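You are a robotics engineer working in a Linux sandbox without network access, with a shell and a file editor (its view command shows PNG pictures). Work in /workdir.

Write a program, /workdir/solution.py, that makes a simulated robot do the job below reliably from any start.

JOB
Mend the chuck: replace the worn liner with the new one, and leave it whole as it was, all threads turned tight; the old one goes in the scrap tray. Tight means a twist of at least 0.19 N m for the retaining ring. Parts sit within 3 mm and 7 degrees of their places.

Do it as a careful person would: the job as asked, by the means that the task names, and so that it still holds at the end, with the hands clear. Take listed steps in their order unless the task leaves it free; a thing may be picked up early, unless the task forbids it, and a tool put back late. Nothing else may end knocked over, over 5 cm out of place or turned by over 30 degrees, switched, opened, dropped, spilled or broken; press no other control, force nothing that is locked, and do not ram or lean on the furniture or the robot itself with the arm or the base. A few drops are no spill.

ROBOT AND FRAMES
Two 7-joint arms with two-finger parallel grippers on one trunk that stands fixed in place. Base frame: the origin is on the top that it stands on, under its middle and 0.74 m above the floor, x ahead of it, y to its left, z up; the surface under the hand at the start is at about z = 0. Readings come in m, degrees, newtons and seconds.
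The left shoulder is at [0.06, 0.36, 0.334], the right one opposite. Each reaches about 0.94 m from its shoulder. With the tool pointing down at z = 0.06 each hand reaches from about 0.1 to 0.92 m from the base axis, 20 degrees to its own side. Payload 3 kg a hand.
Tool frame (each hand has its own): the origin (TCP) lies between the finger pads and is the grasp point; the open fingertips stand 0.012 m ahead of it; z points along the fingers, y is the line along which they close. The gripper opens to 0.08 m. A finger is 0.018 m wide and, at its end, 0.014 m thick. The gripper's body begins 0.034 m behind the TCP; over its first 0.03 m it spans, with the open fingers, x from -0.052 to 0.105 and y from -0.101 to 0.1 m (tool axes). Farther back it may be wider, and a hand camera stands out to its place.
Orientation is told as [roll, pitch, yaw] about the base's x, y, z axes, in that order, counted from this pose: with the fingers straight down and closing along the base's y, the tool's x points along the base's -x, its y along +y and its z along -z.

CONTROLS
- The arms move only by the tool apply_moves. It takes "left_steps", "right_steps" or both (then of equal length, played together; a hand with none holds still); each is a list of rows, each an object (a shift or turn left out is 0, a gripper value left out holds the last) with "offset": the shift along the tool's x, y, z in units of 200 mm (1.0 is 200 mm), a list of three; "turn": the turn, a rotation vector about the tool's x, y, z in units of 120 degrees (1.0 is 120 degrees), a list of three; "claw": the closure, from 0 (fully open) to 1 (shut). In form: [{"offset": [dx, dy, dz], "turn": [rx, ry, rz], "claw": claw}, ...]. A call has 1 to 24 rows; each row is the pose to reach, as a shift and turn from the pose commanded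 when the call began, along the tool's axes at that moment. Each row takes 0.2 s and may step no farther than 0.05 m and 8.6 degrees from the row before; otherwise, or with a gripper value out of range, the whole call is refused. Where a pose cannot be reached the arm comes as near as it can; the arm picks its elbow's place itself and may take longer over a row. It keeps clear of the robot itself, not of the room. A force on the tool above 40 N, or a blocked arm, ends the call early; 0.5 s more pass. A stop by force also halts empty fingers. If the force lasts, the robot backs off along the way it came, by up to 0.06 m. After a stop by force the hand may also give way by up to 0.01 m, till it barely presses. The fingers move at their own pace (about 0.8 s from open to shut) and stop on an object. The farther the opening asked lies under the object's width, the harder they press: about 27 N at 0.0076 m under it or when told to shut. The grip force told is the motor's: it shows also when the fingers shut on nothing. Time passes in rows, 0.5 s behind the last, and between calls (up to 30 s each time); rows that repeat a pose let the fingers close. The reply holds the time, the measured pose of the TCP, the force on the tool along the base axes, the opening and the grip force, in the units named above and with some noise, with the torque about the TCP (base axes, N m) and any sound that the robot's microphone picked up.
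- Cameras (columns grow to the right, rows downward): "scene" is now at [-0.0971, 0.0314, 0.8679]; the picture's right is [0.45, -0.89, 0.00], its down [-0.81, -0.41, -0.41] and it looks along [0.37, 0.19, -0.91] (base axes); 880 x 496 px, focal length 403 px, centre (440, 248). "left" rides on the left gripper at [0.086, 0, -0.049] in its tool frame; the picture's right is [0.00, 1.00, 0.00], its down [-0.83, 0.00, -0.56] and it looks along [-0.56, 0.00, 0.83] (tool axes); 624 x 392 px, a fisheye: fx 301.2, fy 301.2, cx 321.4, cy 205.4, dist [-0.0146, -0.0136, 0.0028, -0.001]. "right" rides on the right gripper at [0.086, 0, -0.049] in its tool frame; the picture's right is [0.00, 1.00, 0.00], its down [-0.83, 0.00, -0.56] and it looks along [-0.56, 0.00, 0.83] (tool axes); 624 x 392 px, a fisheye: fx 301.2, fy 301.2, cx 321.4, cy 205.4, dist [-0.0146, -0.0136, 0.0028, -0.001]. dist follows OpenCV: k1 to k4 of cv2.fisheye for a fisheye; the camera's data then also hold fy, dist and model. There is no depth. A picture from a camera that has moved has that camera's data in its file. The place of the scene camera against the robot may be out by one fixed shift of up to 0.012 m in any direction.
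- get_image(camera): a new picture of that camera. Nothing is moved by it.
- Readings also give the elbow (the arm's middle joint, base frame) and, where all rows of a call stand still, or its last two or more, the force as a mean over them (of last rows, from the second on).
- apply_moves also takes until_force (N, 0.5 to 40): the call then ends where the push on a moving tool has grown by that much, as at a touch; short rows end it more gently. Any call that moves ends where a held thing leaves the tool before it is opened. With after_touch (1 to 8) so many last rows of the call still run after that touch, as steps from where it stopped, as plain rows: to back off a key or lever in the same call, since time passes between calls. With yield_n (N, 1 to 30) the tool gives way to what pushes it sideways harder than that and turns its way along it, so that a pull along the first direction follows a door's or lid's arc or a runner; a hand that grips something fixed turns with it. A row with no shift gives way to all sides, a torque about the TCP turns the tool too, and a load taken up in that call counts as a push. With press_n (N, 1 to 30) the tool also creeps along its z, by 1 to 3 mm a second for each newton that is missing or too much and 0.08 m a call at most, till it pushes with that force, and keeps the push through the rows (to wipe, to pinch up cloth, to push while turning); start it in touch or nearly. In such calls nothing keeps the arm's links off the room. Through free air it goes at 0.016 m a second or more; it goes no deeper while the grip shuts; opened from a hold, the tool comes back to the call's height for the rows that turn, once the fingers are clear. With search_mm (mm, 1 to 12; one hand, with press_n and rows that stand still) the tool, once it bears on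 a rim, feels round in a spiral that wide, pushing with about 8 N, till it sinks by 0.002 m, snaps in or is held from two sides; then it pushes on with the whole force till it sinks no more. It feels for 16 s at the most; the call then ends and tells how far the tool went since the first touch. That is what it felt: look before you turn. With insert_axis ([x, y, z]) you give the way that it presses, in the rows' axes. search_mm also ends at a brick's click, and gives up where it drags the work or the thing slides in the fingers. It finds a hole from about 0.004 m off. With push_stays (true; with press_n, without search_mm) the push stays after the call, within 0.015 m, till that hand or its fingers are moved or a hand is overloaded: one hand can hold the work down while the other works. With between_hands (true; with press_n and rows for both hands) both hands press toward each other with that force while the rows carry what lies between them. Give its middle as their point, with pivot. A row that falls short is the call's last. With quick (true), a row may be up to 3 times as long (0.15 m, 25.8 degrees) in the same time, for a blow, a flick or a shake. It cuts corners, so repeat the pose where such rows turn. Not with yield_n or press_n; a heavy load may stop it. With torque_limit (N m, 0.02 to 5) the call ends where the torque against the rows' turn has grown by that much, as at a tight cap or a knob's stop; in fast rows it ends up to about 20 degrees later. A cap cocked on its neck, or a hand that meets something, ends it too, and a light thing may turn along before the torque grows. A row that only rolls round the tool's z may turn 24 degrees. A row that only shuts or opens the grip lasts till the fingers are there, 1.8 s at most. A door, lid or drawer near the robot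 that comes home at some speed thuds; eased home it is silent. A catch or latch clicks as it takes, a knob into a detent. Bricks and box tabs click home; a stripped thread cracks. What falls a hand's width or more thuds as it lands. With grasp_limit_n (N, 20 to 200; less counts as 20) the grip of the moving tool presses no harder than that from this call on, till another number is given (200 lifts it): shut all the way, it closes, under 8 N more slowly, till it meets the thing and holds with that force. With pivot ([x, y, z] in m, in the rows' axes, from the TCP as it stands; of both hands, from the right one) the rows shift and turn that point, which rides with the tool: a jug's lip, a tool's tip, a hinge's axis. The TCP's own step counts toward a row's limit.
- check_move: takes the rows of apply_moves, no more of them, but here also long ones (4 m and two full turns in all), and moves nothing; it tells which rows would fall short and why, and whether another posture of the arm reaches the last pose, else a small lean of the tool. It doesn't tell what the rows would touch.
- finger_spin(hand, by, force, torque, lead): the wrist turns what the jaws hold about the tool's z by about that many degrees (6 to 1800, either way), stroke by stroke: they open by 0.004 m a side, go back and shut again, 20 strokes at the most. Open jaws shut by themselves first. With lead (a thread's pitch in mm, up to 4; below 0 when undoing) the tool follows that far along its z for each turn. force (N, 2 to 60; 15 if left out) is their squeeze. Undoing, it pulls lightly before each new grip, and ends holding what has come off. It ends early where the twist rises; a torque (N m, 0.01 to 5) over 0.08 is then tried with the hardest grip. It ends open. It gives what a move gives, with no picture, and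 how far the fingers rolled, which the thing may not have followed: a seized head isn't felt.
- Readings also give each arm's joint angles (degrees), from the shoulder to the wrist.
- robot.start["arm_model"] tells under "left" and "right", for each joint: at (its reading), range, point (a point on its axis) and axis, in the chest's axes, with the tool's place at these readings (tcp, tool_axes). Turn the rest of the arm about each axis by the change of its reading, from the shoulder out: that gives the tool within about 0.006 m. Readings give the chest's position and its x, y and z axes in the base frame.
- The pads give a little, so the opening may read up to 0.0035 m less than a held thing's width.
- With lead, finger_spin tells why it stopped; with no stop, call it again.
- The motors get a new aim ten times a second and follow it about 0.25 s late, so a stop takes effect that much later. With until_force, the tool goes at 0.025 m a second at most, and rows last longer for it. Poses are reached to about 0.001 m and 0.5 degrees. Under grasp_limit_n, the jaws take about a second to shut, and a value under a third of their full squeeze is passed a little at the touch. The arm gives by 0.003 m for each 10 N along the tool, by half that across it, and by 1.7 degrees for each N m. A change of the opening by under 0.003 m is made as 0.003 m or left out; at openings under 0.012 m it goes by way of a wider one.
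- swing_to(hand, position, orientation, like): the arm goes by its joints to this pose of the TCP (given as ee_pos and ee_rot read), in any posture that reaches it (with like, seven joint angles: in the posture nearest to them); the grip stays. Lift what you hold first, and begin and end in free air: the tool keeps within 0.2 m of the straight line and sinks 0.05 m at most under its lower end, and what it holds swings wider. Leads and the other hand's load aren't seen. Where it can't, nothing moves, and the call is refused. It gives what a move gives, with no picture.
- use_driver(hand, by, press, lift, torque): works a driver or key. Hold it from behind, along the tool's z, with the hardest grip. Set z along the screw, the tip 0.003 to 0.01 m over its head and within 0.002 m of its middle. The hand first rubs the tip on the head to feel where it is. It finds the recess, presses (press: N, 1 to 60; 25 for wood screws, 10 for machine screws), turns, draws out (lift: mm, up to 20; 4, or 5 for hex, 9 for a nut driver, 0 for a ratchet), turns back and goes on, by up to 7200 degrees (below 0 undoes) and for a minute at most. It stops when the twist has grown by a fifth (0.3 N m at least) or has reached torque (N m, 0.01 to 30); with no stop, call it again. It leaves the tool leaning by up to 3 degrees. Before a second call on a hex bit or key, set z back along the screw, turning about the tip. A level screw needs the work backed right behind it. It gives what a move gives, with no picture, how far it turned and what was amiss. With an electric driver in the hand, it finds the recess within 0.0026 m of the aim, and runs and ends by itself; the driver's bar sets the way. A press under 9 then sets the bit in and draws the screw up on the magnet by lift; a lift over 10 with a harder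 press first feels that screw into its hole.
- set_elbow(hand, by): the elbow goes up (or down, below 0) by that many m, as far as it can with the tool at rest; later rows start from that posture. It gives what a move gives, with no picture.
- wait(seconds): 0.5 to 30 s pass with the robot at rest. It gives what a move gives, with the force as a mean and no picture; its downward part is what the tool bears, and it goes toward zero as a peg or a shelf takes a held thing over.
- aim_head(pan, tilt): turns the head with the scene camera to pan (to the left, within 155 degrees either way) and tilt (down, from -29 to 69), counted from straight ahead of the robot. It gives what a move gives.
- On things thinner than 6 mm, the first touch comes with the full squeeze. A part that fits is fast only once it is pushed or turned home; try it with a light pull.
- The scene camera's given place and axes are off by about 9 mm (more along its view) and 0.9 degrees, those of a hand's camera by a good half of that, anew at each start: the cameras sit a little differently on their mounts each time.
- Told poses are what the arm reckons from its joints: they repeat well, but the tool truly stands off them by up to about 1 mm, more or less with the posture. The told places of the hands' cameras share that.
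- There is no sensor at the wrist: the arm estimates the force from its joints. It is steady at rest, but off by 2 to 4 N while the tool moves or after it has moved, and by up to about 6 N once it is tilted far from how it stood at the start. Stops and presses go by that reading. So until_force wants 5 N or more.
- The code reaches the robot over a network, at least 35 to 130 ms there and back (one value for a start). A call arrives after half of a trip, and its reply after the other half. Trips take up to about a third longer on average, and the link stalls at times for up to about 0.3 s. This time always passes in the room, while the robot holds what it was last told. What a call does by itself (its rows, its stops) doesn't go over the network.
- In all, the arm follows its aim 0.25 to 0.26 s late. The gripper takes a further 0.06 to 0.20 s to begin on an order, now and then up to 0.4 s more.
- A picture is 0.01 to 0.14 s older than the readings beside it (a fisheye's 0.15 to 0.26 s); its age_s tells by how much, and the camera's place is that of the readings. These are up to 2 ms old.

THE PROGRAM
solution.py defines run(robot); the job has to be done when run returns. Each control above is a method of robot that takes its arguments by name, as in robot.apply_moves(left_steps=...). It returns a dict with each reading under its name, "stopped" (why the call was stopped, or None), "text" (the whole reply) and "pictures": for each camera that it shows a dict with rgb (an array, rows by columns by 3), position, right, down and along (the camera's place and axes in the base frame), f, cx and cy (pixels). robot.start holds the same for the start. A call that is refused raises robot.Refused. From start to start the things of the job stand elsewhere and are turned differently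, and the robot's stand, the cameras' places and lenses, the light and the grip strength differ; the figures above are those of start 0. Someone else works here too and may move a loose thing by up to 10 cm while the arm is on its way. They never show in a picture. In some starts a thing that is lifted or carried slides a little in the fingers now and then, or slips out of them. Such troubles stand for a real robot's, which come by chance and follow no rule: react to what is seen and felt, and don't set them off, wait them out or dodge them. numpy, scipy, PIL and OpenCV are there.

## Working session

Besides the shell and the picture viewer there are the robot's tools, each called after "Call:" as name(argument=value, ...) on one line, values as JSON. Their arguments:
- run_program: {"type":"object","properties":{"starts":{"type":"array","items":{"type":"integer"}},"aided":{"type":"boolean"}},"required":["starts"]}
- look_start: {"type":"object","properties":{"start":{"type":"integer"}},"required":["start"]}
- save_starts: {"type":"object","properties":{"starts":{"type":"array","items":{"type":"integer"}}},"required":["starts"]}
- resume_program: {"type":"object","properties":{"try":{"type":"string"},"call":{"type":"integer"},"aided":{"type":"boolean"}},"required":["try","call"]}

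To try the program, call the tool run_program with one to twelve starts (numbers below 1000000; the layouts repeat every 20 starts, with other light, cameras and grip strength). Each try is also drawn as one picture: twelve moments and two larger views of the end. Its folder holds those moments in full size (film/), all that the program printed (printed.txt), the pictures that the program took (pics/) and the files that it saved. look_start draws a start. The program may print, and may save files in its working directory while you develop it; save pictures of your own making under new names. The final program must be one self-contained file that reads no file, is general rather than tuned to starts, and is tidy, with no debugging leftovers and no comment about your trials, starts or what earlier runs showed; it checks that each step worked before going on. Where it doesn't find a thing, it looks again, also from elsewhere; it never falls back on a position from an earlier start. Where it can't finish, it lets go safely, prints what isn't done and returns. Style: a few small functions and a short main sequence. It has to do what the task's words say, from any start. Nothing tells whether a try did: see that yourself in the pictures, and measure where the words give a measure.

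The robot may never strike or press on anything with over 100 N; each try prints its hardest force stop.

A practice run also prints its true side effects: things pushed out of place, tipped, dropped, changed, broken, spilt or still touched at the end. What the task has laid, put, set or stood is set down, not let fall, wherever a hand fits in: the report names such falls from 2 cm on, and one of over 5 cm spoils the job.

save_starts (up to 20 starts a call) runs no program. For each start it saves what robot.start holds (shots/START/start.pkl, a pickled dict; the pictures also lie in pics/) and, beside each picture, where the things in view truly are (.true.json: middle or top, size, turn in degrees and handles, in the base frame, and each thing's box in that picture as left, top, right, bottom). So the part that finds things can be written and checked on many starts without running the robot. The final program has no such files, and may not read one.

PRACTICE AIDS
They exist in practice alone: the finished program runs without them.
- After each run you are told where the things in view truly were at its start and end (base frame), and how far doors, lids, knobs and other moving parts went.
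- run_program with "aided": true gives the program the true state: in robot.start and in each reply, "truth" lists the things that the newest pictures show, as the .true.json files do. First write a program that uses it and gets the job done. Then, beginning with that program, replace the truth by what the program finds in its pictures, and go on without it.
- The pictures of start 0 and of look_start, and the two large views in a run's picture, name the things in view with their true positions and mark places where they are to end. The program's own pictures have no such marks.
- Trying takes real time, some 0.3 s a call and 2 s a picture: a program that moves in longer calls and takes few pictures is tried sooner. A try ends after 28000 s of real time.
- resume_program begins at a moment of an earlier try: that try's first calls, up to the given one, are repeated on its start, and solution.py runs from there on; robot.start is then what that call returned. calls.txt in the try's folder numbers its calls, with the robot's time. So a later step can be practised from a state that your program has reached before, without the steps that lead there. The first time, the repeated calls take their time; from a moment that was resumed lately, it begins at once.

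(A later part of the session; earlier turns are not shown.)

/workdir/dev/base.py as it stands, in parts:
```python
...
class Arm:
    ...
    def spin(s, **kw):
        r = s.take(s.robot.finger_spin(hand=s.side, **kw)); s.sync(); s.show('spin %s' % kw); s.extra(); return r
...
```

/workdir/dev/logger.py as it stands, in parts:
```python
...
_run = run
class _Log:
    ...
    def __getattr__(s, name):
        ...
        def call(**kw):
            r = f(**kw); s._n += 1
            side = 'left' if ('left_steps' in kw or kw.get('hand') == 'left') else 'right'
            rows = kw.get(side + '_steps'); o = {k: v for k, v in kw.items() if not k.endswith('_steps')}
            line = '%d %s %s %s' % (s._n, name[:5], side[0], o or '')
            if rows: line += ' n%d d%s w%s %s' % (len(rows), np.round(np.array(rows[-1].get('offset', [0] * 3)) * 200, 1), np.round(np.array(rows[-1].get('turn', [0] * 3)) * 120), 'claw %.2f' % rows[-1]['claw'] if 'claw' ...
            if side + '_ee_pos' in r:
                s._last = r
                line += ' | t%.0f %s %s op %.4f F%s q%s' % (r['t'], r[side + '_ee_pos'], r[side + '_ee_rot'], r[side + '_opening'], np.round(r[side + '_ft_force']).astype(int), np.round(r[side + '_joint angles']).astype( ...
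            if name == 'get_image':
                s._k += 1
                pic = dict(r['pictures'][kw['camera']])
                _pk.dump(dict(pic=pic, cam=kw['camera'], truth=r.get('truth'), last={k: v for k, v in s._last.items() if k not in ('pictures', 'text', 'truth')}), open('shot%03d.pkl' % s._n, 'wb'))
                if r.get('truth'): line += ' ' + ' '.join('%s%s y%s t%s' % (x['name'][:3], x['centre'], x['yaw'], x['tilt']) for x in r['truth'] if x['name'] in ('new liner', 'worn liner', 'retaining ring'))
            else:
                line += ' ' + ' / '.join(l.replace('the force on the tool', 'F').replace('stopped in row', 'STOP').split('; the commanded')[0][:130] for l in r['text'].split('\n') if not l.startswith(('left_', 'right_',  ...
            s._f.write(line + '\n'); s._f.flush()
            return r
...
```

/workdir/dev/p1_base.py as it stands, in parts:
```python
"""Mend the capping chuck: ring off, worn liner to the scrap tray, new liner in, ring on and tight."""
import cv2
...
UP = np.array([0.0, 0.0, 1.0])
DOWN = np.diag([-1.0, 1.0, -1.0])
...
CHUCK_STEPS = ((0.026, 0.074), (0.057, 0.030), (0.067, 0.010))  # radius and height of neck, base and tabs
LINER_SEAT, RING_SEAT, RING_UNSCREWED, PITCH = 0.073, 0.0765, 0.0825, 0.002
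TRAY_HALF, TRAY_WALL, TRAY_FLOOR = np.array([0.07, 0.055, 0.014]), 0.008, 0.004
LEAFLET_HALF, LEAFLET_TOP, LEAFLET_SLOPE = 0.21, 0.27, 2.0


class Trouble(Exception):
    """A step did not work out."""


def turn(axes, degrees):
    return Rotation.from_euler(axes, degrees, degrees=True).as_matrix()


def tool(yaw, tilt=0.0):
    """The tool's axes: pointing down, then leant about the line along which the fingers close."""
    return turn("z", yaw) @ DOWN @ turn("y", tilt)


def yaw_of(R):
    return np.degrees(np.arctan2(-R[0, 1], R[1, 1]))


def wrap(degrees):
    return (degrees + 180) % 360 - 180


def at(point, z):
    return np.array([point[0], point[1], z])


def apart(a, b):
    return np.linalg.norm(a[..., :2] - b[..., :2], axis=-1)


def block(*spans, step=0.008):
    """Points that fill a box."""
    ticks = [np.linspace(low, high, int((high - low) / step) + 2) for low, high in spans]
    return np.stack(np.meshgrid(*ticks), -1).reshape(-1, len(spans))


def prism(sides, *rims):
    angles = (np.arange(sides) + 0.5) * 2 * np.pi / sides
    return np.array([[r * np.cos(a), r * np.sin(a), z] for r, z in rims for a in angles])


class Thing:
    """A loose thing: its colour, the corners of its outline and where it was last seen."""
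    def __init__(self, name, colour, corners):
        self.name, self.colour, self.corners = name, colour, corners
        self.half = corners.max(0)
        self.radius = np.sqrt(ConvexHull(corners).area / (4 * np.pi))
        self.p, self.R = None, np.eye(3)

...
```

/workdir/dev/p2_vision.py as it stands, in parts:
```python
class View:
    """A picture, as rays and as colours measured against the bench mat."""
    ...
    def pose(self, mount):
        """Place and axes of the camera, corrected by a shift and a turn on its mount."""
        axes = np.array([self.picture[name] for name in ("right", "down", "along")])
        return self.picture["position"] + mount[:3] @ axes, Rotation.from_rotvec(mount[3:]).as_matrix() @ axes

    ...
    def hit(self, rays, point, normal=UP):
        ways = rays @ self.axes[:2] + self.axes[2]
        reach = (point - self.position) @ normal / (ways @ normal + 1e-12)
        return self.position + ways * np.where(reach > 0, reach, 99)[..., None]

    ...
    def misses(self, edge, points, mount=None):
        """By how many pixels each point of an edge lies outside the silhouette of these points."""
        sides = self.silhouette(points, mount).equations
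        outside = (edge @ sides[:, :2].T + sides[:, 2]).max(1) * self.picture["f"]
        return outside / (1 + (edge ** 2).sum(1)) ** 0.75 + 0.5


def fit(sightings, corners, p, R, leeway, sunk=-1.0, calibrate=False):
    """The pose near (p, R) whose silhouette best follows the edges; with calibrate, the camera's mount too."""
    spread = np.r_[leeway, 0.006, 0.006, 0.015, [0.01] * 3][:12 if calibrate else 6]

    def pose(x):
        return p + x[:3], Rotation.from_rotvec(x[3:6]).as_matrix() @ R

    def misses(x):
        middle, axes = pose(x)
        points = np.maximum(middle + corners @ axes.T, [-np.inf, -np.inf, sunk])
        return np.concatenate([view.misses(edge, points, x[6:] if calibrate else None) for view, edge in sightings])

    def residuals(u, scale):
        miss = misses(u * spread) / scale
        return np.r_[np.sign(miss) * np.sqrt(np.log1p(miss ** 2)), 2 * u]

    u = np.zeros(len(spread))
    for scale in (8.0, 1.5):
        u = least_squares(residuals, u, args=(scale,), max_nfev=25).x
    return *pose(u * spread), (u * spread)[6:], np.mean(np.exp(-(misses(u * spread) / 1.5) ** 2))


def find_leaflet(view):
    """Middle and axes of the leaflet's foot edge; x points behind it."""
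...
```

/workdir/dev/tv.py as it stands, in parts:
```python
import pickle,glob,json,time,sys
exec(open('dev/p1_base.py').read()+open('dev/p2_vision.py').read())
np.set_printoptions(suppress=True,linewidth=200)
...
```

```bash
cd /workdir && cat > dev/p3_hand.py <<'E'


class Hand:
    """One arm. aim is the pose last commanded, load the part held with its pose in the tool's frame."""

    def __init__(self, robot, side):
        self.robot, self.side = robot, side
        self.sign = 1 if side == "right" else -1
        self.shoulder = np.array(robot.start["arm_model"][side]["point"][0])
        self.mount, self.chuck, self.load, self.parked = np.zeros(6), None, None, False
        self.read(robot.start, anew=True)

    def read(self, reply, anew=False):
        self.p = np.array(reply[self.side + "_ee_pos"])
        self.R = turn("xyz", reply[self.side + "_ee_rot"]) @ DOWN
        self.opening = reply[self.side + "_opening"]
        stopped = reply["stopped"] or ("out of reach" if "out of reach" in reply["text"] else "")
        if stopped or anew:
            self.aim = self.p, self.R
        if self.load and (self.opening < 0.012 or "left the tool" in stopped):
            part, self.load = self.load[0], None
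            part.p = at(self.p, part.half[2])
            raise Trouble(f"the {part.name} slipped out of the fingers")
        return stopped

    def send(self, rows, **options):
        return self.read(self.robot.apply_moves(**{self.side + "_steps": rows}, **options), "press_n" in options)

    def view(self):
        return View(self.robot.get_image(camera=self.side)["pictures"][self.side], self.mount)

    def room(self, *places):
        """The arm works badly when it is folded up near its own shoulder."""
        return min(apart(place, self.shoulder) for place in places)

    def easy_yaw(self, p):
        """The yaw at which the wrist is in the middle of its range."""
        x, y = (p - self.shoulder)[:2]
        return np.degrees(np.arctan2(y, x)) + 45 * self.sign

    def handy(self, p, yaws):
        """Those yaws that the wrist can take at p, the nearest first."""
        easy = self.easy_yaw(p)
        now = wrap(yaw_of(self.R) - self.easy_yaw(self.p))
        offsets = [offset for offset in wrap(np.array(yaws) - easy) if abs(offset) < 150]
        return [easy + offset for offset in sorted(offsets, key=lambda o: abs(o - now) + 0.6 * abs(o))]

    def shape(self, opening, loaded=False):
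        """Points of fingers, body, camera and wrist in the tool's frame."""
        inner = opening / 2
        finger = np.vstack([block((-0.009, 0.009), (inner, inner + 0.014), (-0.012, 0.012)),
                            block((-0.012, 0.012), (inner, inner + 0.028), (-0.037, -0.012))])
        points = [finger, finger * [1, -1, 1], block((-0.026, 0.026), (-0.102, 0.102), (-0.06, -0.034)),
                  block((-0.053, 0.108), (-0.017, 0.017), (-0.087, -0.046)),
                  prism(24, (0.045, -0.1), (0.06, -0.18), (0.06, -0.25))]
        return np.vstack(points + ([self.load_corners()] if loaded and self.load else []))

    def load_corners(self):
        part, offset, axes = self.load
        return offset + part.corners @ axes.T

    def line(self, start, goal, step=0.03):
        """Poses from start to goal, rolling the way round that the wrist allows."""
        yaw0, yaw1 = (self.easy_yaw(p) + wrap(yaw_of(R) - self.easy_yaw(p)) for p, R in (start, goal))
        lean = turn("z", -yaw0) @ start[1]
        change = Rotation.from_matrix(lean.T @ turn("z", -yaw1) @ goal[1]).as_rotvec()
        angle = abs(yaw1 - yaw0) + np.degrees(np.linalg.norm(change))
        count = int(max(np.linalg.norm(goal[0] - start[0]) / step, angle / 8)) + 1
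        return [(start[0] + (goal[0] - start[0]) * t,
                 turn("z", yaw0 + (yaw1 - yaw0) * t) @ lean @ Rotation.from_rotvec(change * t).as_matrix())
                for t in np.arange(1, count + 1) / count]

    def rows(self, poses):
        p0, R0 = self.aim
        rows, last = [], np.zeros(3)
        for p, R in poses:
            short = Rotation.from_matrix(R0.T @ R).as_rotvec(degrees=True)
            long = short * (1 - 360 / max(np.linalg.norm(short), 1e-6))
            last = min(short, long, key=lambda way: np.linalg.norm(way - last))
            rows.append({"offset": list(R0.T @ (p - p0) / 0.2), "turn": list(last / 120)})
        return rows

    def reaches(self, poses):
        rows = self.rows(poses)[::-1][::len(poses) // 24 + 1][::-1]
        return "fall short" not in " ".join(self.robot.check_move(**{self.side + "_steps": rows}))

    def follow(self, poses, **options):
        for k in range(0, len(poses), 20):
            rows = self.rows(poses[k:k + 20])
            self.aim = poses[k:k + 20][-1]
            stopped = self.send(rows, **options)
            if stopped:
                return stopped
        return ""

    def go(self, poses):
        stopped = self.follow(poses)
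        if stopped:
            raise Trouble(f"the {self.side} hand was held up: {stopped}")

    def move(self, p, R):
        self.go(self.line(self.aim, (p, R)))

    def settle(self):
        """Take up most of what the arm stands off its aim."""
        p, R = self.aim
        self.aim = p + 0.7 * (self.p - p), R
        self.move(p, R)

    def slide(self, z, force):
        """Go straight up or down to z, or until something resists. Tells the height reached."""
        p, R = self.aim
        if "row's line" in self.follow(self.line(self.aim, (at(p, z), R), 0.003), until_force=force):
            self.aim = at(p, self.p[2]), R
        return self.p[2]

    def undo(self, degrees):
        """Roll anticlockwise, rising with the thread."""
        rise = PITCH * degrees / 360
        self.aim = self.aim[0] + rise * UP, turn("z", degrees) @ self.aim[1]
        return self.send([{"offset": [0, 0, -rise * t / 0.2], "turn": [0, 0, -degrees * t / 120]}
                          for t in np.arange(1, 13) / 12])

    def jaws(self, opening):
        self.load = None
        self.send([{"claw": 1 - opening / 0.08}])

    def grip(self, part):
        self.jaws(0)
        if not 0.015 < self.opening < part.span:
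            raise Trouble(f"the fingers missed the {part.name}")
        self.load = part, self.R.T @ (part.p - self.p) * [1, 0, 1], self.R.T @ part.R

    def release(self):
        part, offset, axes = self.load
        part.p, part.R = self.p + self.R @ offset, self.R @ axes
        self.jaws(part.span)

    def park(self):
        """Rise clear of the bench and wait high up, ahead of the shoulder."""
        if not self.parked:
            self.move(at(self.aim[0], 0.5), self.aim[1])
            self.move(self.shoulder + [0.42, 0, 0.52], tool(0))
            self.parked = True
E
cat > dev/p4_bench.py <<'E'


class Bench:
    """What stands where, and the ways of looking at, fetching and setting down things."""

    def __init__(self, robot):
        self.robot = robot
        self.hands = Hand(robot, "left"), Hand(robot, "right")
        liner = prism(6, (0.0196, -0.013), (0.0196, 0.013))
        self.ring = Thing("ring", "gold", prism(32, (0.028, -0.0145), (0.028, 0.013), (0.0265, 0.0145)))
        self.new, self.worn = Thing("new liner", "red", liner), Thing("worn liner", "brown", liner)
        self.tray = Thing("scrap tray", "yellow", prism(4, (1.31, -1), (1.414, 1)) * TRAY_HALF)
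        self.things = self.ring, self.new, self.worn, self.tray
        self.chuck = self.leaflet = self.socket_yaw = None
        self.scene_shift = np.zeros(3)

    def on_chuck(self, part):
        return apart(part.p, self.chuck) < 0.02

    def in_tray(self, p, margin=0.0):
        return (np.abs((p - self.tray.p) @ self.tray.R)[..., :2] < TRAY_HALF[:2] - margin).all(-1)

    def behind_leaflet(self, p, margin=0.0):
        behind, along, _ = ((p - self.leaflet[0]) @ self.leaflet[1]).T
        return np.where(np.abs(along) < LEAFLET_HALF + margin, behind + margin, -1)

    def ground(self, points, margin, but=None):
        """Height of whatever stands under these points, all grown sideways by the margin."""
        tops = [np.clip(LEAFLET_SLOPE * self.behind_leaflet(points, margin + 0.005), 0, LEAFLET_TOP)]
        tops += [height * (apart(points, self.chuck) < radius + margin) for radius, height in CHUCK_STEPS]
        for thing in self.things:
            if thing is self.tray and thing.p is not None:
                inside = self.in_tray(points, TRAY_WALL + margin)
                tops.append(np.where(inside, TRAY_FLOOR, 2 * TRAY_HALF[2] * self.in_tray(points, -margin)))
            elif thing is not but and thing.p is not None:
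                outline = thing.outline()
                tops.append(outline[:, 2].max() * (apart(points, thing.p) < apart(outline, thing.p).max() + margin))
        return np.max(tops, 0)

    def lowest(self, p, R, shape, margin, but=None, floor=0.0):
        """The least height over p at which a tool of this shape and with these axes is above everything."""
        points = shape @ R.T
        return np.max(np.maximum(self.ground(p + points, margin, but), floor) - points[:, 2])

    def clear_height(self, hand, p, R):
        shape, held = hand.shape(hand.opening, loaded=True), hand.load and hand.load[0]
        return self.lowest(p, R, shape, 0.015, held, floor=0.03) + 0.011

    def route(self, hand, p, R):
        """A way to (p, R) that passes just over what is in between, so that nothing could fall far."""
        track = [hand.aim] + hand.line((at(hand.aim[0], 0), hand.aim[1]), (at(p, 0), R), 0.018)
        heights = maximum_filter1d([self.clear_height(hand, *pose) for pose in track], 3)
        stops = [(at(q, max(z, min(p[2], hand.aim[0][2]))), axes) for (q, axes), z in zip(track, heights)]
        stops = [hand.aim, *stops, (p, R)]
        return [pose for a, b in zip(stops, stops[1:]) for pose in hand.line(a, b)]

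    def travel(self, hand, p, R):
        hand.go(self.route(hand, at(p, max(p[2], self.clear_height(hand, p, R))), R))

    def best_hand(self, *places):
        return max(self.hands, key=lambda hand: hand.room(*places))

    def use(self, hand):
        """Bring this hand over the bench, and the other one out of its way."""
        for other in self.hands:
            if other is not hand:
                other.park()
        if hand.parked:
            hand.parked = False
            over = at(self.chuck + [0.03, 0.05 * hand.sign, 0], 0.33)
            hand.move(over, tool(hand.easy_yaw(over)))
        return hand

    def overview(self, pan=0):
        """Place things roughly with the scene camera."""
        for hand in self.hands:
            hand.park()
        self.robot.aim_head(pan=pan, tilt=66)
        view = View(self.robot.get_image(camera="scene")["pictures"]["scene"])
        if self.chuck is None:
            self.leaflet = find_leaflet(view)
        for thing in self.things if self.chuck is not None else (self.ring, self.new, self.tray):
            z = RING_SEAT if self.chuck is None and thing is self.ring else thing.half[2]
            for p, edge in view.spot(thing, z):
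                if self.on_bench(p + self.scene_shift):
                    thing.p = p + self.scene_shift
                    thing.R = self.poses(view, thing, p, edge)[0][2] if thing is self.tray else np.eye(3)

    def on_bench(self, p):
        return 0.0 < p[0] < 0.7 and abs(p[1]) < 0.55 and self.behind_leaflet(p) < 0.005

    def poses(self, view, thing, p, edge, chuck=None):
        """Fit the ways in which the thing may rest at p, or on the chuck. Gives (score, p, R), the best first."""
        yaws = {self.ring: [0], self.tray: [0, 45, 90, 135]}.get(thing, [0, 30])
        floor = TRAY_FLOOR * (thing is not self.tray and self.tray.p is not None and self.in_tray(p))
        starts, leeway, sunk = [(at(p, floor + thing.half[2]), turn("z", yaw)) for yaw in yaws], ON_BENCH, -1
        if chuck is not None:
            starts, leeway = [(at(chuck, p[2]), R) for _, R in starts], ON_CHUCK
            sunk = -1 if thing is self.ring else CHUCK_STEPS[0][1]
        elif thing is not self.tray:
            starts += [(at(p, floor + thing.half[0]), turn("yz", [90, yaw])) for yaw in (0, 45, 90, 135)]
        fits = [fit([(view, edge)], thing.corners, *start, leeway, sunk)[:3] for start in starts]
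        fits.sort(key=lambda result: -result[0])
        if fits[0][0] < 0.4 and thing is not self.tray:
            score, p, R, _ = fit([(view, edge)], thing.corners, *fits[0][1:], ASKEW, sunk)
            fits.append((score - 0.15, p, R))
        return sorted(fits, key=lambda result: -result[0])

    def look(self, hand, thing, view):
        """Find the thing in a picture of this hand's camera. Tells how far off it was, or None."""
        fits = [self.poses(view, thing, p, edge)[0] for p, edge in view.spot(thing, thing.half[2], most=1.6)
                if self.on_bench(p)]
        if thing is not self.tray:
            fits += [self.poses(view, thing, p, edge, hand.chuck)[0] for p, edge in view.spot(thing, 0.082)
                     if apart(p, hand.chuck) < 0.025]
        score, p, R = max(fits, key=lambda result: result[0], default=(0, None, None))
        if score < 0.33:
            return None
        if flange_side(view, p, R) < 0 if thing is self.ring else R[2, 2] < 0:
            R = R @ turn("x", 180)
        moved = 1.0 if thing.p is None else np.linalg.norm(p - thing.p)
        thing.p, thing.R = p, R
        return moved

    def glance(self, hand):
        """Follow the loose things around the hand. Tells whether one has been moved."""
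        view = hand.view()
        loose = [thing for thing in self.things if thing.p is None
                 or not self.on_chuck(thing) and not (hand.load and thing is hand.load[0])]
        return max([self.look(hand, thing, view) or 0 for thing in loose], default=0) > 0.012

    def hover(self, hand, place, twist=0):
        """Bring the camera over a place, or as near to it as the arm can. Tells whether it got there."""
        z = 0.15 if apart(place, self.chuck) < 0.02 else 0.12
        for share in (0, 0.3, 0.6, 1):
            p = at(place + share * (self.chuck - place), z)
            R = tool(hand.easy_yaw(p) + twist)
            route = self.route(hand, at(p, max(z, self.clear_height(hand, p, R))), R)
            if hand.room(p) > 0.27 and hand.reaches(route):
                hand.go(route)
                return True
        return False

    def locate(self, thing, *goals):
        """Find the thing afresh: where it was, then where the scene camera shows it, then all round the chuck."""
        around = [self.chuck + [dx, dy, 0] for dx, dy in ((-0.1, -0.15), (0.05, -0.2), (0.05, 0.2), (-0.1, 0.15))]
        for place, twist in [(None, 0), (None, 130), (None, -130)] + [(p, t) for p in around for t in (-90, 90)]:
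            if twist == -130:
                self.overview()
            place = thing.p if place is None else place
            if place is not None:
                hand = self.use(self.best_hand(place, *goals))
                if self.hover(hand, place, twist) and self.look(hand, thing, hand.view()) is not None:
                    return
        raise Trouble(f"the {thing.name} is nowhere to be seen")

    def survey(self, hand, part, calibrate=False):
        """Measure a part on the chuck from three sides."""
        sightings = []
        for twist in (-110, 0, 110):
            if self.hover(hand, self.chuck, twist):
                view = hand.view()
                seen = [(apart(p, self.chuck), edge) for p, edge in view.spot(part, part.p[2])]
                sightings += [(view, edge) for off, edge in sorted(seen, key=lambda s: s[0])[:1] if off < 0.05]
        if len(sightings) < 2:
            raise Trouble(f"the {part.name} is not to be seen on the chuck")
        leeway = [0.02, 0.02, 1e-6 if calibrate else 0.01, 1e-6, 1e-6, 1]
        sunk = -1 if part is self.ring else CHUCK_STEPS[0][1]
        start = at(self.chuck, part.p[2])
        score, p, R, mount = max((fit(sightings, part.corners, start, turn("z", yaw), leeway, sunk, calibrate)
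                                  for yaw in (0, 30)), key=lambda result: result[0])
        if score < 0.28:
            raise Trouble(f"the {part.name} does not sit straight on the chuck")
        part.p, part.R = p, R
        if calibrate:
            hand.mount, hand.chuck = mount, at(p, 0)

    def grasp_for(self, hand, part, ways):
        """The first of these (yaws, tilt, tip) at which the hand has room round the part, and can reach it."""
        lift = 0.010 if part is not self.ring and part.lean() < 30 else 0.003
        tried = set()
        for margin in (0.015, 0.008, 0.003):
            for yaws, tilt, tip in ways:
                for yaw in hand.handy(part.p, yaws):
                    R = tool(yaw, tilt)
                    z = max(part.p[2] + lift, self.lowest(part.p, R, hand.shape(part.span), margin, part) + 0.0025)
                    if z < part.p[2] + lift + 0.008 and (yaw, tilt) not in tried:
                        tried.add((yaw, tilt))
                        if hand.reaches(self.route(hand, at(part.p, z), R)):
                            return at(part.p, z), R, tilt + tip
        return None

    def plan(self, part, goal, upright):
        """Hand and grasp, and the tilt to set the part down with, or None if it can go straight to the goal."""
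        lean = part.lean()
        if 30 < lean < 150:
            yaws = np.degrees(np.arctan2(part.R[1, 2], part.R[0, 2])) + np.array([180, 0])
        else:
            yaws = np.arange(0, 360, 15) if part is self.ring else yaw_of(part.R) + np.arange(30, 390, 60)
        hand = self.use(self.best_hand(part.p, goal))
        if (lean < 5 or not upright) and hand.room(part.p, goal) > 0.3:
            grasp = self.grasp_for(hand, part, [(yaws, 0, 0)])
            if grasp:
                return hand, *grasp[:2], None
        tip = min(lean - 25, 85)
        if lean < 30 or not upright:
            ways = [(yaws, tilt, 0) for tilt in (0, -15, 15, -28, 30, 45)]
        else:
            ways = [(yaws if lean > 150 else yaws[:1], -25, tip), (yaws if lean > 150 else yaws[1:], tip - 25, -tip)]
        for hand in sorted(self.hands, key=lambda hand: -hand.room(part.p)):
            grasp = self.grasp_for(self.use(hand), part, ways)
            if grasp:
                return hand, *grasp
        raise Trouble(f"neither hand can get at the {part.name}")

    def fetch(self, part, goal, upright=True):
        """Pick the part up for the goal. If it has tumbled or stands awkwardly, stand it on a better spot first."""
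        for _ in range(12):
            hand, p, R, tilt = self.plan(part, goal, upright)
            hand.jaws(part.span)
            before = part.p, part.R
            self.travel(hand, p + 0.055 * UP, R)
            hand.settle()
            moved = 0 if part is self.worn and self.on_chuck(part) else self.look(hand, part, hand.view())
            if moved is None:
                self.locate(part, goal)
            elif moved < 0.005 and abs(part.R[:, 2] @ before[1][:, 2]) > 0.97:
                self.pick(hand, part, p + part.p - before[0], R)
                if tilt is None:
                    return hand
                self.put(hand, lambda: self.free_spots(hand), tilt)
                self.locate(part, goal)
        raise Trouble(f"the {part.name} will not come to rest where it can be taken")

    def pick(self, hand, part, p, R):
        if part is not self.ring and part.lean() < 5:
            R = turn("z", (yaw_of(part.R) - yaw_of(R)) % 60 - 30) @ R
        hand.move(at(p, hand.aim[0][2]), R)
        if hand.slide(p[2], 9) > p[2] + 0.003:
            raise Trouble(f"the fingers met something on their way to the {part.name}")
        hand.grip(part)
        if hand.slide(p[2] + 0.02, 15) < p[2] + 0.012:
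            raise Trouble(f"the {part.name} is stuck")

    def free_spots(self, hand):
        """Open places on the mat: near, roomy, and handy for this hand and the one that works the chuck."""
        grid = block((0.16, 0.46), (-0.26, 0.26), (0, 0), step=0.025)[::2]
        cramped = sum(self.ground(grid, margin, hand.load[0]) > 0 for margin in (0.05, 0.06, 0.07))
        folded = sum(np.maximum(0, least - apart(grid, arm.shoulder)) for arm, least in
                     ((hand, 0.42), (self.best_hand(self.chuck), 0.42), (self.hands[0], 0.3), (self.hands[1], 0.3)))
        cost = apart(grid, hand.p) + 0.04 * cramped + 3 * folded
        return [spot for spot in grid[np.argsort(cost)] if self.ground(spot, 0.042, hand.load[0]) == 0][:25]

    def landing(self, hand, spots, tilt):
        part, offset, _ = hand.load
        for margin in (0.015, 0.005):
            for spot in spots:
                for yaw in hand.handy(spot, np.arange(0, 360, 30)):
                    R = tool(yaw, tilt)
                    p = at(spot - R @ offset, spot[2] - (hand.load_corners() @ R[2]).min())
                    if self.lowest(p, R, hand.shape(part.span), margin, part) < p[2] - 0.002 \
                            and hand.reaches(self.route(hand, p, R)):
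                        return p, R
        raise Trouble(f"there is no place to set the {part.name} down")

    def put(self, hand, spots, tilt=0):
        """Set the load down by touch on the first of spots() that is, on a last look, still right."""
        for _ in range(4):
            p, R = self.landing(hand, spots(), tilt)
            self.travel(hand, p, R)
            if not self.glance(hand):
                break
        if hand.slide(p[2] - 0.004, 5) > p[2] + 0.012 and hand.slide(p[2] - 0.004, 7) > p[2] + 0.012:
            raise Trouble(f"something is under the {hand.load[0].name}")
        hand.release()

    def seat(self, hand, yaws, entered):
        """Lower the load onto the chuck and feel for the way in, until its middle is below entered."""
        part, offset, _ = hand.load
        R = tool(hand.handy(self.chuck, yaws)[0])
        self.travel(hand, hand.chuck - R @ offset, R)
        hand.settle()
        depth = entered + offset[2]
        if hand.slide(depth - 0.012, 5) > depth:
            hand.send([{}] * 2, press_n=6, search_mm=3)
        if hand.p[2] > depth + 0.002:
            raise Trouble(f"the {part.name} does not go onto the chuck")
        hand.release()

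    def let_go(self):
        """Set down whatever is held, and open the fingers."""
        for hand in self.hands:
            if hand.load and self.attempt(hand.slide, hand.p[2] + 0.02, 12) and hand.load:
                self.attempt(self.put, hand, lambda: self.free_spots(hand))
            if hand.load:
                self.attempt(hand.slide, 0.015, 5)
            if not hand.parked:
                hand.jaws(0.078)

    def attempt(self, step, *arguments):
        try:
            step(*arguments)
        except (Trouble, self.robot.Refused) as why:
            print(f"{step.__name__}: {why}")
            return False
        return True
E
cat > dev/p5_job.py <<'E'


def survey_bench(bench):
    """Find everything with the scene camera, then measure the chuck and each hand's camera on the ring."""
    for pan in (0, 20, -20):
        if bench.chuck is None and bench.attempt(bench.overview, pan) and bench.ring.p is not None:
            bench.chuck = at(bench.ring.p, 0)
    if bench.chuck is None:
        raise Trouble("the chuck is not in sight")
    for hand in sorted(bench.hands, key=lambda hand: hand.room(bench.chuck)):
        if hand.chuck is None:
            bench.survey(bench.use(hand), bench.ring, calibrate=True)
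            shift = hand.chuck - bench.chuck
            for thing in (bench.new, bench.tray):
                thing.p = None if thing.p is None else thing.p + shift
            bench.leaflet = bench.leaflet[0] + shift, bench.leaflet[1]
            bench.chuck, bench.scene_shift = hand.chuck, bench.scene_shift + shift
    bench.worn.p = at(bench.chuck, LINER_SEAT)
    bench.ring_height = bench.ring.p[2]


def take_ring_off(bench):
    """Unscrew the ring by half turns until a light pull lifts it, and stand it on the mat."""
    ring = bench.ring
    bench.locate(ring, bench.chuck)
    if not bench.on_chuck(ring):
        return
    hand = bench.use(bench.best_hand(bench.chuck))
    ring.p = at(hand.chuck, np.clip(ring.p[2], RING_SEAT, RING_UNSCREWED))
    start = tool(hand.easy_yaw(bench.chuck) - 90)
    hand.jaws(ring.span)
    bench.travel(hand, ring.p, start)
    hand.settle()
    for _ in range(12):
        hand.move(ring.p + 0.003 * UP, start)
        hand.grip(ring)
        hand.undo(180)
        z = hand.p[2]
        if hand.slide(z + 0.025, 10) > z + 0.012:
            bench.put(hand, lambda: bench.free_spots(hand))
            return
        hand.slide(z, 5)
        hand.release()
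        ring.p = at(hand.chuck, min(ring.p[2], RING_UNSCREWED))
    raise Trouble("the ring does not come off")


def scrap_worn_liner(bench):
    """Note how the hexagon lies in the socket, then move the worn liner to the tray."""
    worn, tray = bench.worn, bench.tray
    if bench.socket_yaw is None:
        bench.survey(bench.use(bench.best_hand(bench.chuck)), worn)
        bench.socket_yaw = yaw_of(worn.R)
    else:
        bench.locate(worn)
    if tray.p is None or bench.in_tray(worn.p):
        bench.locate(tray)
    if not bench.in_tray(worn.p, TRAY_WALL):
        hand = bench.fetch(worn, tray.p, upright=False)
        bench.put(hand, lambda: [at(tray.p, TRAY_FLOOR)])
        bench.locate(worn, bench.chuck)
        bench.glance(hand)
    if not bench.in_tray(worn.p, TRAY_WALL):
        raise Trouble("the worn liner lies outside the tray")


def fit_new_liner(bench):
    new = bench.new
    bench.locate(new, bench.chuck)
    if not (bench.on_chuck(new) and new.p[2] < LINER_SEAT + 0.004):
        hand = bench.fetch(new, bench.chuck)
        bench.seat(hand, bench.socket_yaw + np.arange(30, 390, 60), LINER_SEAT + 0.008)
    bench.survey(bench.use(bench.best_hand(bench.chuck)), new)
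    if new.p[2] > LINER_SEAT + 0.002:
        raise Trouble("the new liner is not down in its socket")


def screw_ring_on(bench):
    ring = bench.ring
    bench.locate(ring, bench.chuck)
    if not (bench.on_chuck(ring) and ring.p[2] < RING_UNSCREWED + 0.003):
        hand = bench.fetch(ring, bench.chuck)
        bench.seat(hand, [hand.easy_yaw(bench.chuck)], RING_UNSCREWED + 0.003)
    hand = bench.use(bench.best_hand(bench.chuck))
    hand.jaws(ring.span)
    hand.move(at(hand.chuck, hand.aim[0][2]), tool(hand.easy_yaw(bench.chuck)))
    hand.move(at(hand.chuck, min(ring.p[2], RING_UNSCREWED) + 0.003), hand.aim[1])
    tight = 0
    for _ in range(5):
        reply = bench.robot.finger_spin(hand=hand.side, by=1300, lead=PITCH * 1000, torque=TWIST, force=25)
        tight = tight + 1 if "twist" in hand.read(reply, anew=True) else 0
        if tight == 2:
            break
    hand.jaws(ring.span)
    ring.p = at(hand.chuck, RING_SEAT)
    bench.survey(hand, ring)
    if tight < 2 or ring.p[2] > RING_SEAT + 0.0015:
        raise Trouble("the ring is not down and tight")


def run(robot):
    bench = Bench(robot)
    steps = [survey_bench, take_ring_off, scrap_worn_liner, fit_new_liner, screw_ring_on]
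    failures = 0
    while steps and failures < 6:
        if bench.attempt(steps[0], bench):
            steps, failures = steps[1:], 0
        else:
            failures += 1
            bench.attempt(bench.let_go)
    for hand in bench.hands:
        bench.attempt(hand.park)
    print("not done: " + ", ".join(step.__name__ for step in steps) if steps else "the chuck is mended")
E
python3 - <<'E'
s=open('dev/p1_base.py').read()
s=s.replace('''LEAFLET_HALF, LEAFLET_TOP, LEAFLET_SLOPE = 0.21, 0.27, 2.0
''','''LEAFLET_HALF, LEAFLET_TOP, LEAFLET_SLOPE = 0.21, 0.27, 2.0
TWIST = 0.32  # N m, well over the 0.19 asked for

# How far a fitted pose may stray from its first guess: x, y, z in m, then turns about them in radians.
ON_BENCH = [0.02, 0.02, 1e-6, 1e-6, 1e-6, 1]
ON_CHUCK = [0.001, 0.001, 0.01, 1e-6, 1e-6, 1]
ASKEW = [0.02, 0.02, 0.01, 0.5, 0.5, 1]
''')
s=s.replace('''        self.half = corners.max(0)
''','''        self.half = corners.max(0)
        self.span = 2 * self.half[1] + 0.02
''')
open('dev/p1_base.py','w').write(s)
s=open('dev/p2_vision.py').read()
s=s.replace('''    """The pose near (p, R) whose silhouette best follows the edges; with calibrate, the camera's mount too."""''','''    """The pose near (p, R) whose silhouette above sunk best follows the edges: (score, p, R, camera's mount)."""''')
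s=s.replace('''    return *pose(u * spread), (u * spread)[6:], np.mean(np.exp(-(misses(u * spread) / 1.5) ** 2))
''','''    return np.mean(np.exp(-(misses(u * spread) / 1.5) ** 2)), *pose(u * spread), (u * spread)[6:]


def flange_side(view, p, R):
    """1 if the ring's flange, a bright face round a dark bore, is at the end that its z points to, else -1."""
    near = np.sign((view.position - p) @ R[:, 2])
    face = p + near * 0.0145 * R[:, 2]
    r = np.linalg.norm(view.hit(view.rays, face, R[:, 2]) - face, axis=-1)
    bore, flange = view.light[r < 0.011], view.light[np.abs(r - 0.0195) < 0.002]
    if min(bore.size, flange.size) < 10:
        return 1
    print("DBG flange %.2f" % (np.percentile(flange, 25) - np.median(bore)), np.round(R[2, 2], 2))
    return near if np.percentile(flange, 25) - np.median(bore) > 0.4 else -near
''')
open('dev/p2_vision.py','w').write(s)
E
cat > build.sh <<'E'
#!/bin/bash
cd /workdir; cat dev/p1_base.py dev/p2_vision.py dev/p3_hand.py dev/p4_bench.py dev/p5_job.py "$@" > solution.py; python3 -m py_compile solution.py && wc -l solution.py
E
chmod +x build.sh
cat >> dev/logger.py <<'E'
import builtins as _b
_look, _survey, _attempt = Bench.look, Bench.survey, Bench.attempt
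_L = []
def _note(t): _L[0]._f.write(t + '\n')
def print(*a):
    t = ' '.join(str(x) for x in a); _note('## ' + t)
    if not t.startswith('DBG'): _b.print(t[:170], '@%d' % _L[0]._n)
def _desc(t): return '%s %s yaw%.1f lean%.0f' % (t.name, np.round(t.p, 4), yaw_of(t.R), t.lean())
def _lk(s, hand, thing, view):
    m = _look(s, hand, thing, view); _note('   LOOK ' + (thing.name + ' none' if m is None else _desc(thing) + ' moved %.1f' % (m * 1000))); return m
def _sv(s, hand, part, calibrate=False):
    _survey(s, hand, part, calibrate); _note('   SURVEY ' + _desc(part))
Bench.look, Bench.survey = _lk, _sv
def run(robot):
    _L.append(_Log(robot)); _run(_L[0])
E
./build.sh dev/logger.py
```

```text
812 solution.py
```

Call:
run_program(starts=[2,4], aided=true)

```text
start 2: the program ran to its end; ended at 391 s after 180 calls; force stops 0; side effects: none; picture: runs/023_start2/film.png
truly, at the start (base frame, m): new liner middle [0.21, -0.113, 0.013], turned -5.0 degrees; retaining ring middle [0.33, -0.09, 0.077], turned -90.0 degrees; worn liner middle [0.33, -0.09, 0.073], turned -90.0 degrees; scrap tray top [0.31, 0.068, 0.004], turned -114.0 degrees; leaflet middle [0.584, 0.034, 0.133], turned -76.0 degrees; scrap tray middle [0.31, 0.068, 0.014], turned -114.0 degrees; serviced bin middle [0.632, -0.63, 0.038], turned -92.0 degrees; waiting bin middle [0.64, 0.46, 0.038], turned -87.0 degrees
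truly, at the end (base frame, m): new liner middle [0.33, -0.09, 0.073], turned 30.0 degrees; retaining ring middle [0.33, -0.09, 0.077], turned 107.0 degrees; worn liner middle [0.305, 0.07, 0.017], turned -1.0 degrees; scrap tray top [0.31, 0.068, 0.004], turned -114.0 degrees
the chuck is mended @180

start 4: the program ran to its end; ended at 388 s after 175 calls; force stops 1, the hardest at 40 N; side effects: none; picture: runs/023_start4/film.png
truly, at the start (base frame, m): new liner middle [0.365, -0.089, 0.013], turned 85.0 degrees; retaining ring middle [0.28, -0.04, 0.077], turned -90.0 degrees; worn liner middle [0.28, -0.04, 0.073], turned -90.0 degrees; scrap tray top [0.185, 0.154, 0.004], turned -77.0 degrees; leaflet middle [0.551, 0.02, 0.133], turned -93.0 degrees
truly, at the end (base frame, m): new liner middle [0.28, -0.04, 0.073], turned 91.0 degrees; retaining ring middle [0.28, -0.04, 0.077], turned -101.0 degrees; worn liner middle [0.181, 0.159, 0.017], turned -30.0 degrees; scrap tray top [0.185, 0.155, 0.004], turned -77.0 degrees
the chuck is mended @175
```

```bash
cd /workdir
cat > dev/sum.py <<'E'
import sys,glob,re,numpy as np
for d in sorted(glob.glob('runs/'+sys.argv[1]),key=lambda d:int(d.split('start')[1])):
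    L=open(d+'/log.txt').read().split('\n'); T={}; errs=[]; sv=[]; spin=[]; hard=[]; fl=[]; srch=[]; nchk=0
    for l in L:
        if ' get_i ' in l:
            T={m[0]:(np.array(eval(m[1])),float(m[2])) for m in re.findall(r'(new|wor|ret)(\[[^\]]*\]) y(\S+) t',l)}
        m=re.match(r'\s+(LOOK|SURVEY) (ring|new|worn)[a-z ]* \[([^\]]*)\] yaw(\S+)',l)
        if m:
            k={'ring':'ret','new':'new','worn':'wor'}[m[2]]
            if k in T:
                e=(np.array([float(x) for x in m[3].split()])-T[k][0])*1000
                if m[1]=='SURVEY': sv.append('%s%.1f/%.1f'%(m[2][0],np.hypot(*e[:2]),e[2])+('' if k=='ret' else '/%.1f°'%((float(m[4])-T[k][1]+30)%60-30)))
                else: errs.append('%s%.0f'%(m[2][0],np.linalg.norm(e)))
        if ' finge ' in l: spin.append(re.search(r'rolled: (\S+)',l)[1]+('T' if 'twist' in l else '?'))
        if 'passed its limit' in l or 'blocked' in l or 'out of reach' in l and 'apply' in l: hard.append(l.split()[0]+('F' if 'passed' in l else 'R'))
        if 'DBG flange' in l: fl.append(l.split()[3])
        if 'search_mm' in l: srch.append(l.split()[0]+('s' if 'sank' in l else '-'))
        nchk+=' check ' in l
    print(d.split('_')[1],'spin',*spin,'| hard',*hard,'| search',*srch,'| flange',*fl,'| chk',nchk)
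    if errs: print('    look',*errs,'| survey',*sv)
E
python3 dev/sum.py '023*'; grep -B1 "passed" runs/023_start4/log.txt | cut -c1-220; grep finge runs/023_start4/log.txt | cut -c80-330
```

```text
start2 spin 1032.0T 1.0T | hard | search 137s | flange 2.45 2.42 1.32 | chk 24
    look r1 n6 w1 w1 n2 n1 r1 r1 | survey r0.6/-0.5 r0.4/-0.5 w0.5/-1.0/0.5° n0.3/-0.5/0.0° r0.7/-0.2
start4 spin 1042.0T 2.0T | hard 157F | search 130s 157- | flange 2.31 2.38 1.28 | chk 24
    look r1 n2 w0 w1 n0 n0 r1 r1 | survey r0.3/-0.5 r0.7/-0.5 w0.6/-0.7/0.0° n0.4/-0.5/-0.1° r0.8/0.0
156 apply l {'until_force': 5} n13 d[-0.   0.  37.6] w[0. 0. 0.]  | t278 [0.2797, -0.0412, 0.0905] [-0.2, -0.2, -106.0] op 0.0557 F[ 0  0 -1] q[ 30  15  29 145 -18  23 -32] STOP 10 (left hand): F changed by as much as wa
157 apply l {'press_n': 6, 'search_mm': 3} n2 d[0 0 0] w[0 0 0]  | t280 [0.2795, -0.0407, 0.0858] [-0.1, -0.2, -106.0] op 0.0557 F[-1 -1 -2] q[ 30  16  28 145 -19  22 -31] STOP 2 (left hand): F passed its limit at 40 N (
25} | t357 [0.2796, -0.0399, 0.0806] [-0.2, -0.1, 123.8] op 0.0708 F[-1  0  0] q[   0   28   55  142  -49   30 -141] fingers rolled: 1042.0 / strokes: 8 / stopped: the twist at the wrist rose to the torque asked for
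25} | t370 [0.2794, -0.0396, 0.0807] [-0.1, 0.1, 119.2] op 0.0708 F[-2  0  0] q[  -1   28   55  142  -50   31 -144] fingers rolled: 2.0 / strokes: 2 / stopped: the twist at the wrist rose to the torque asked for
```

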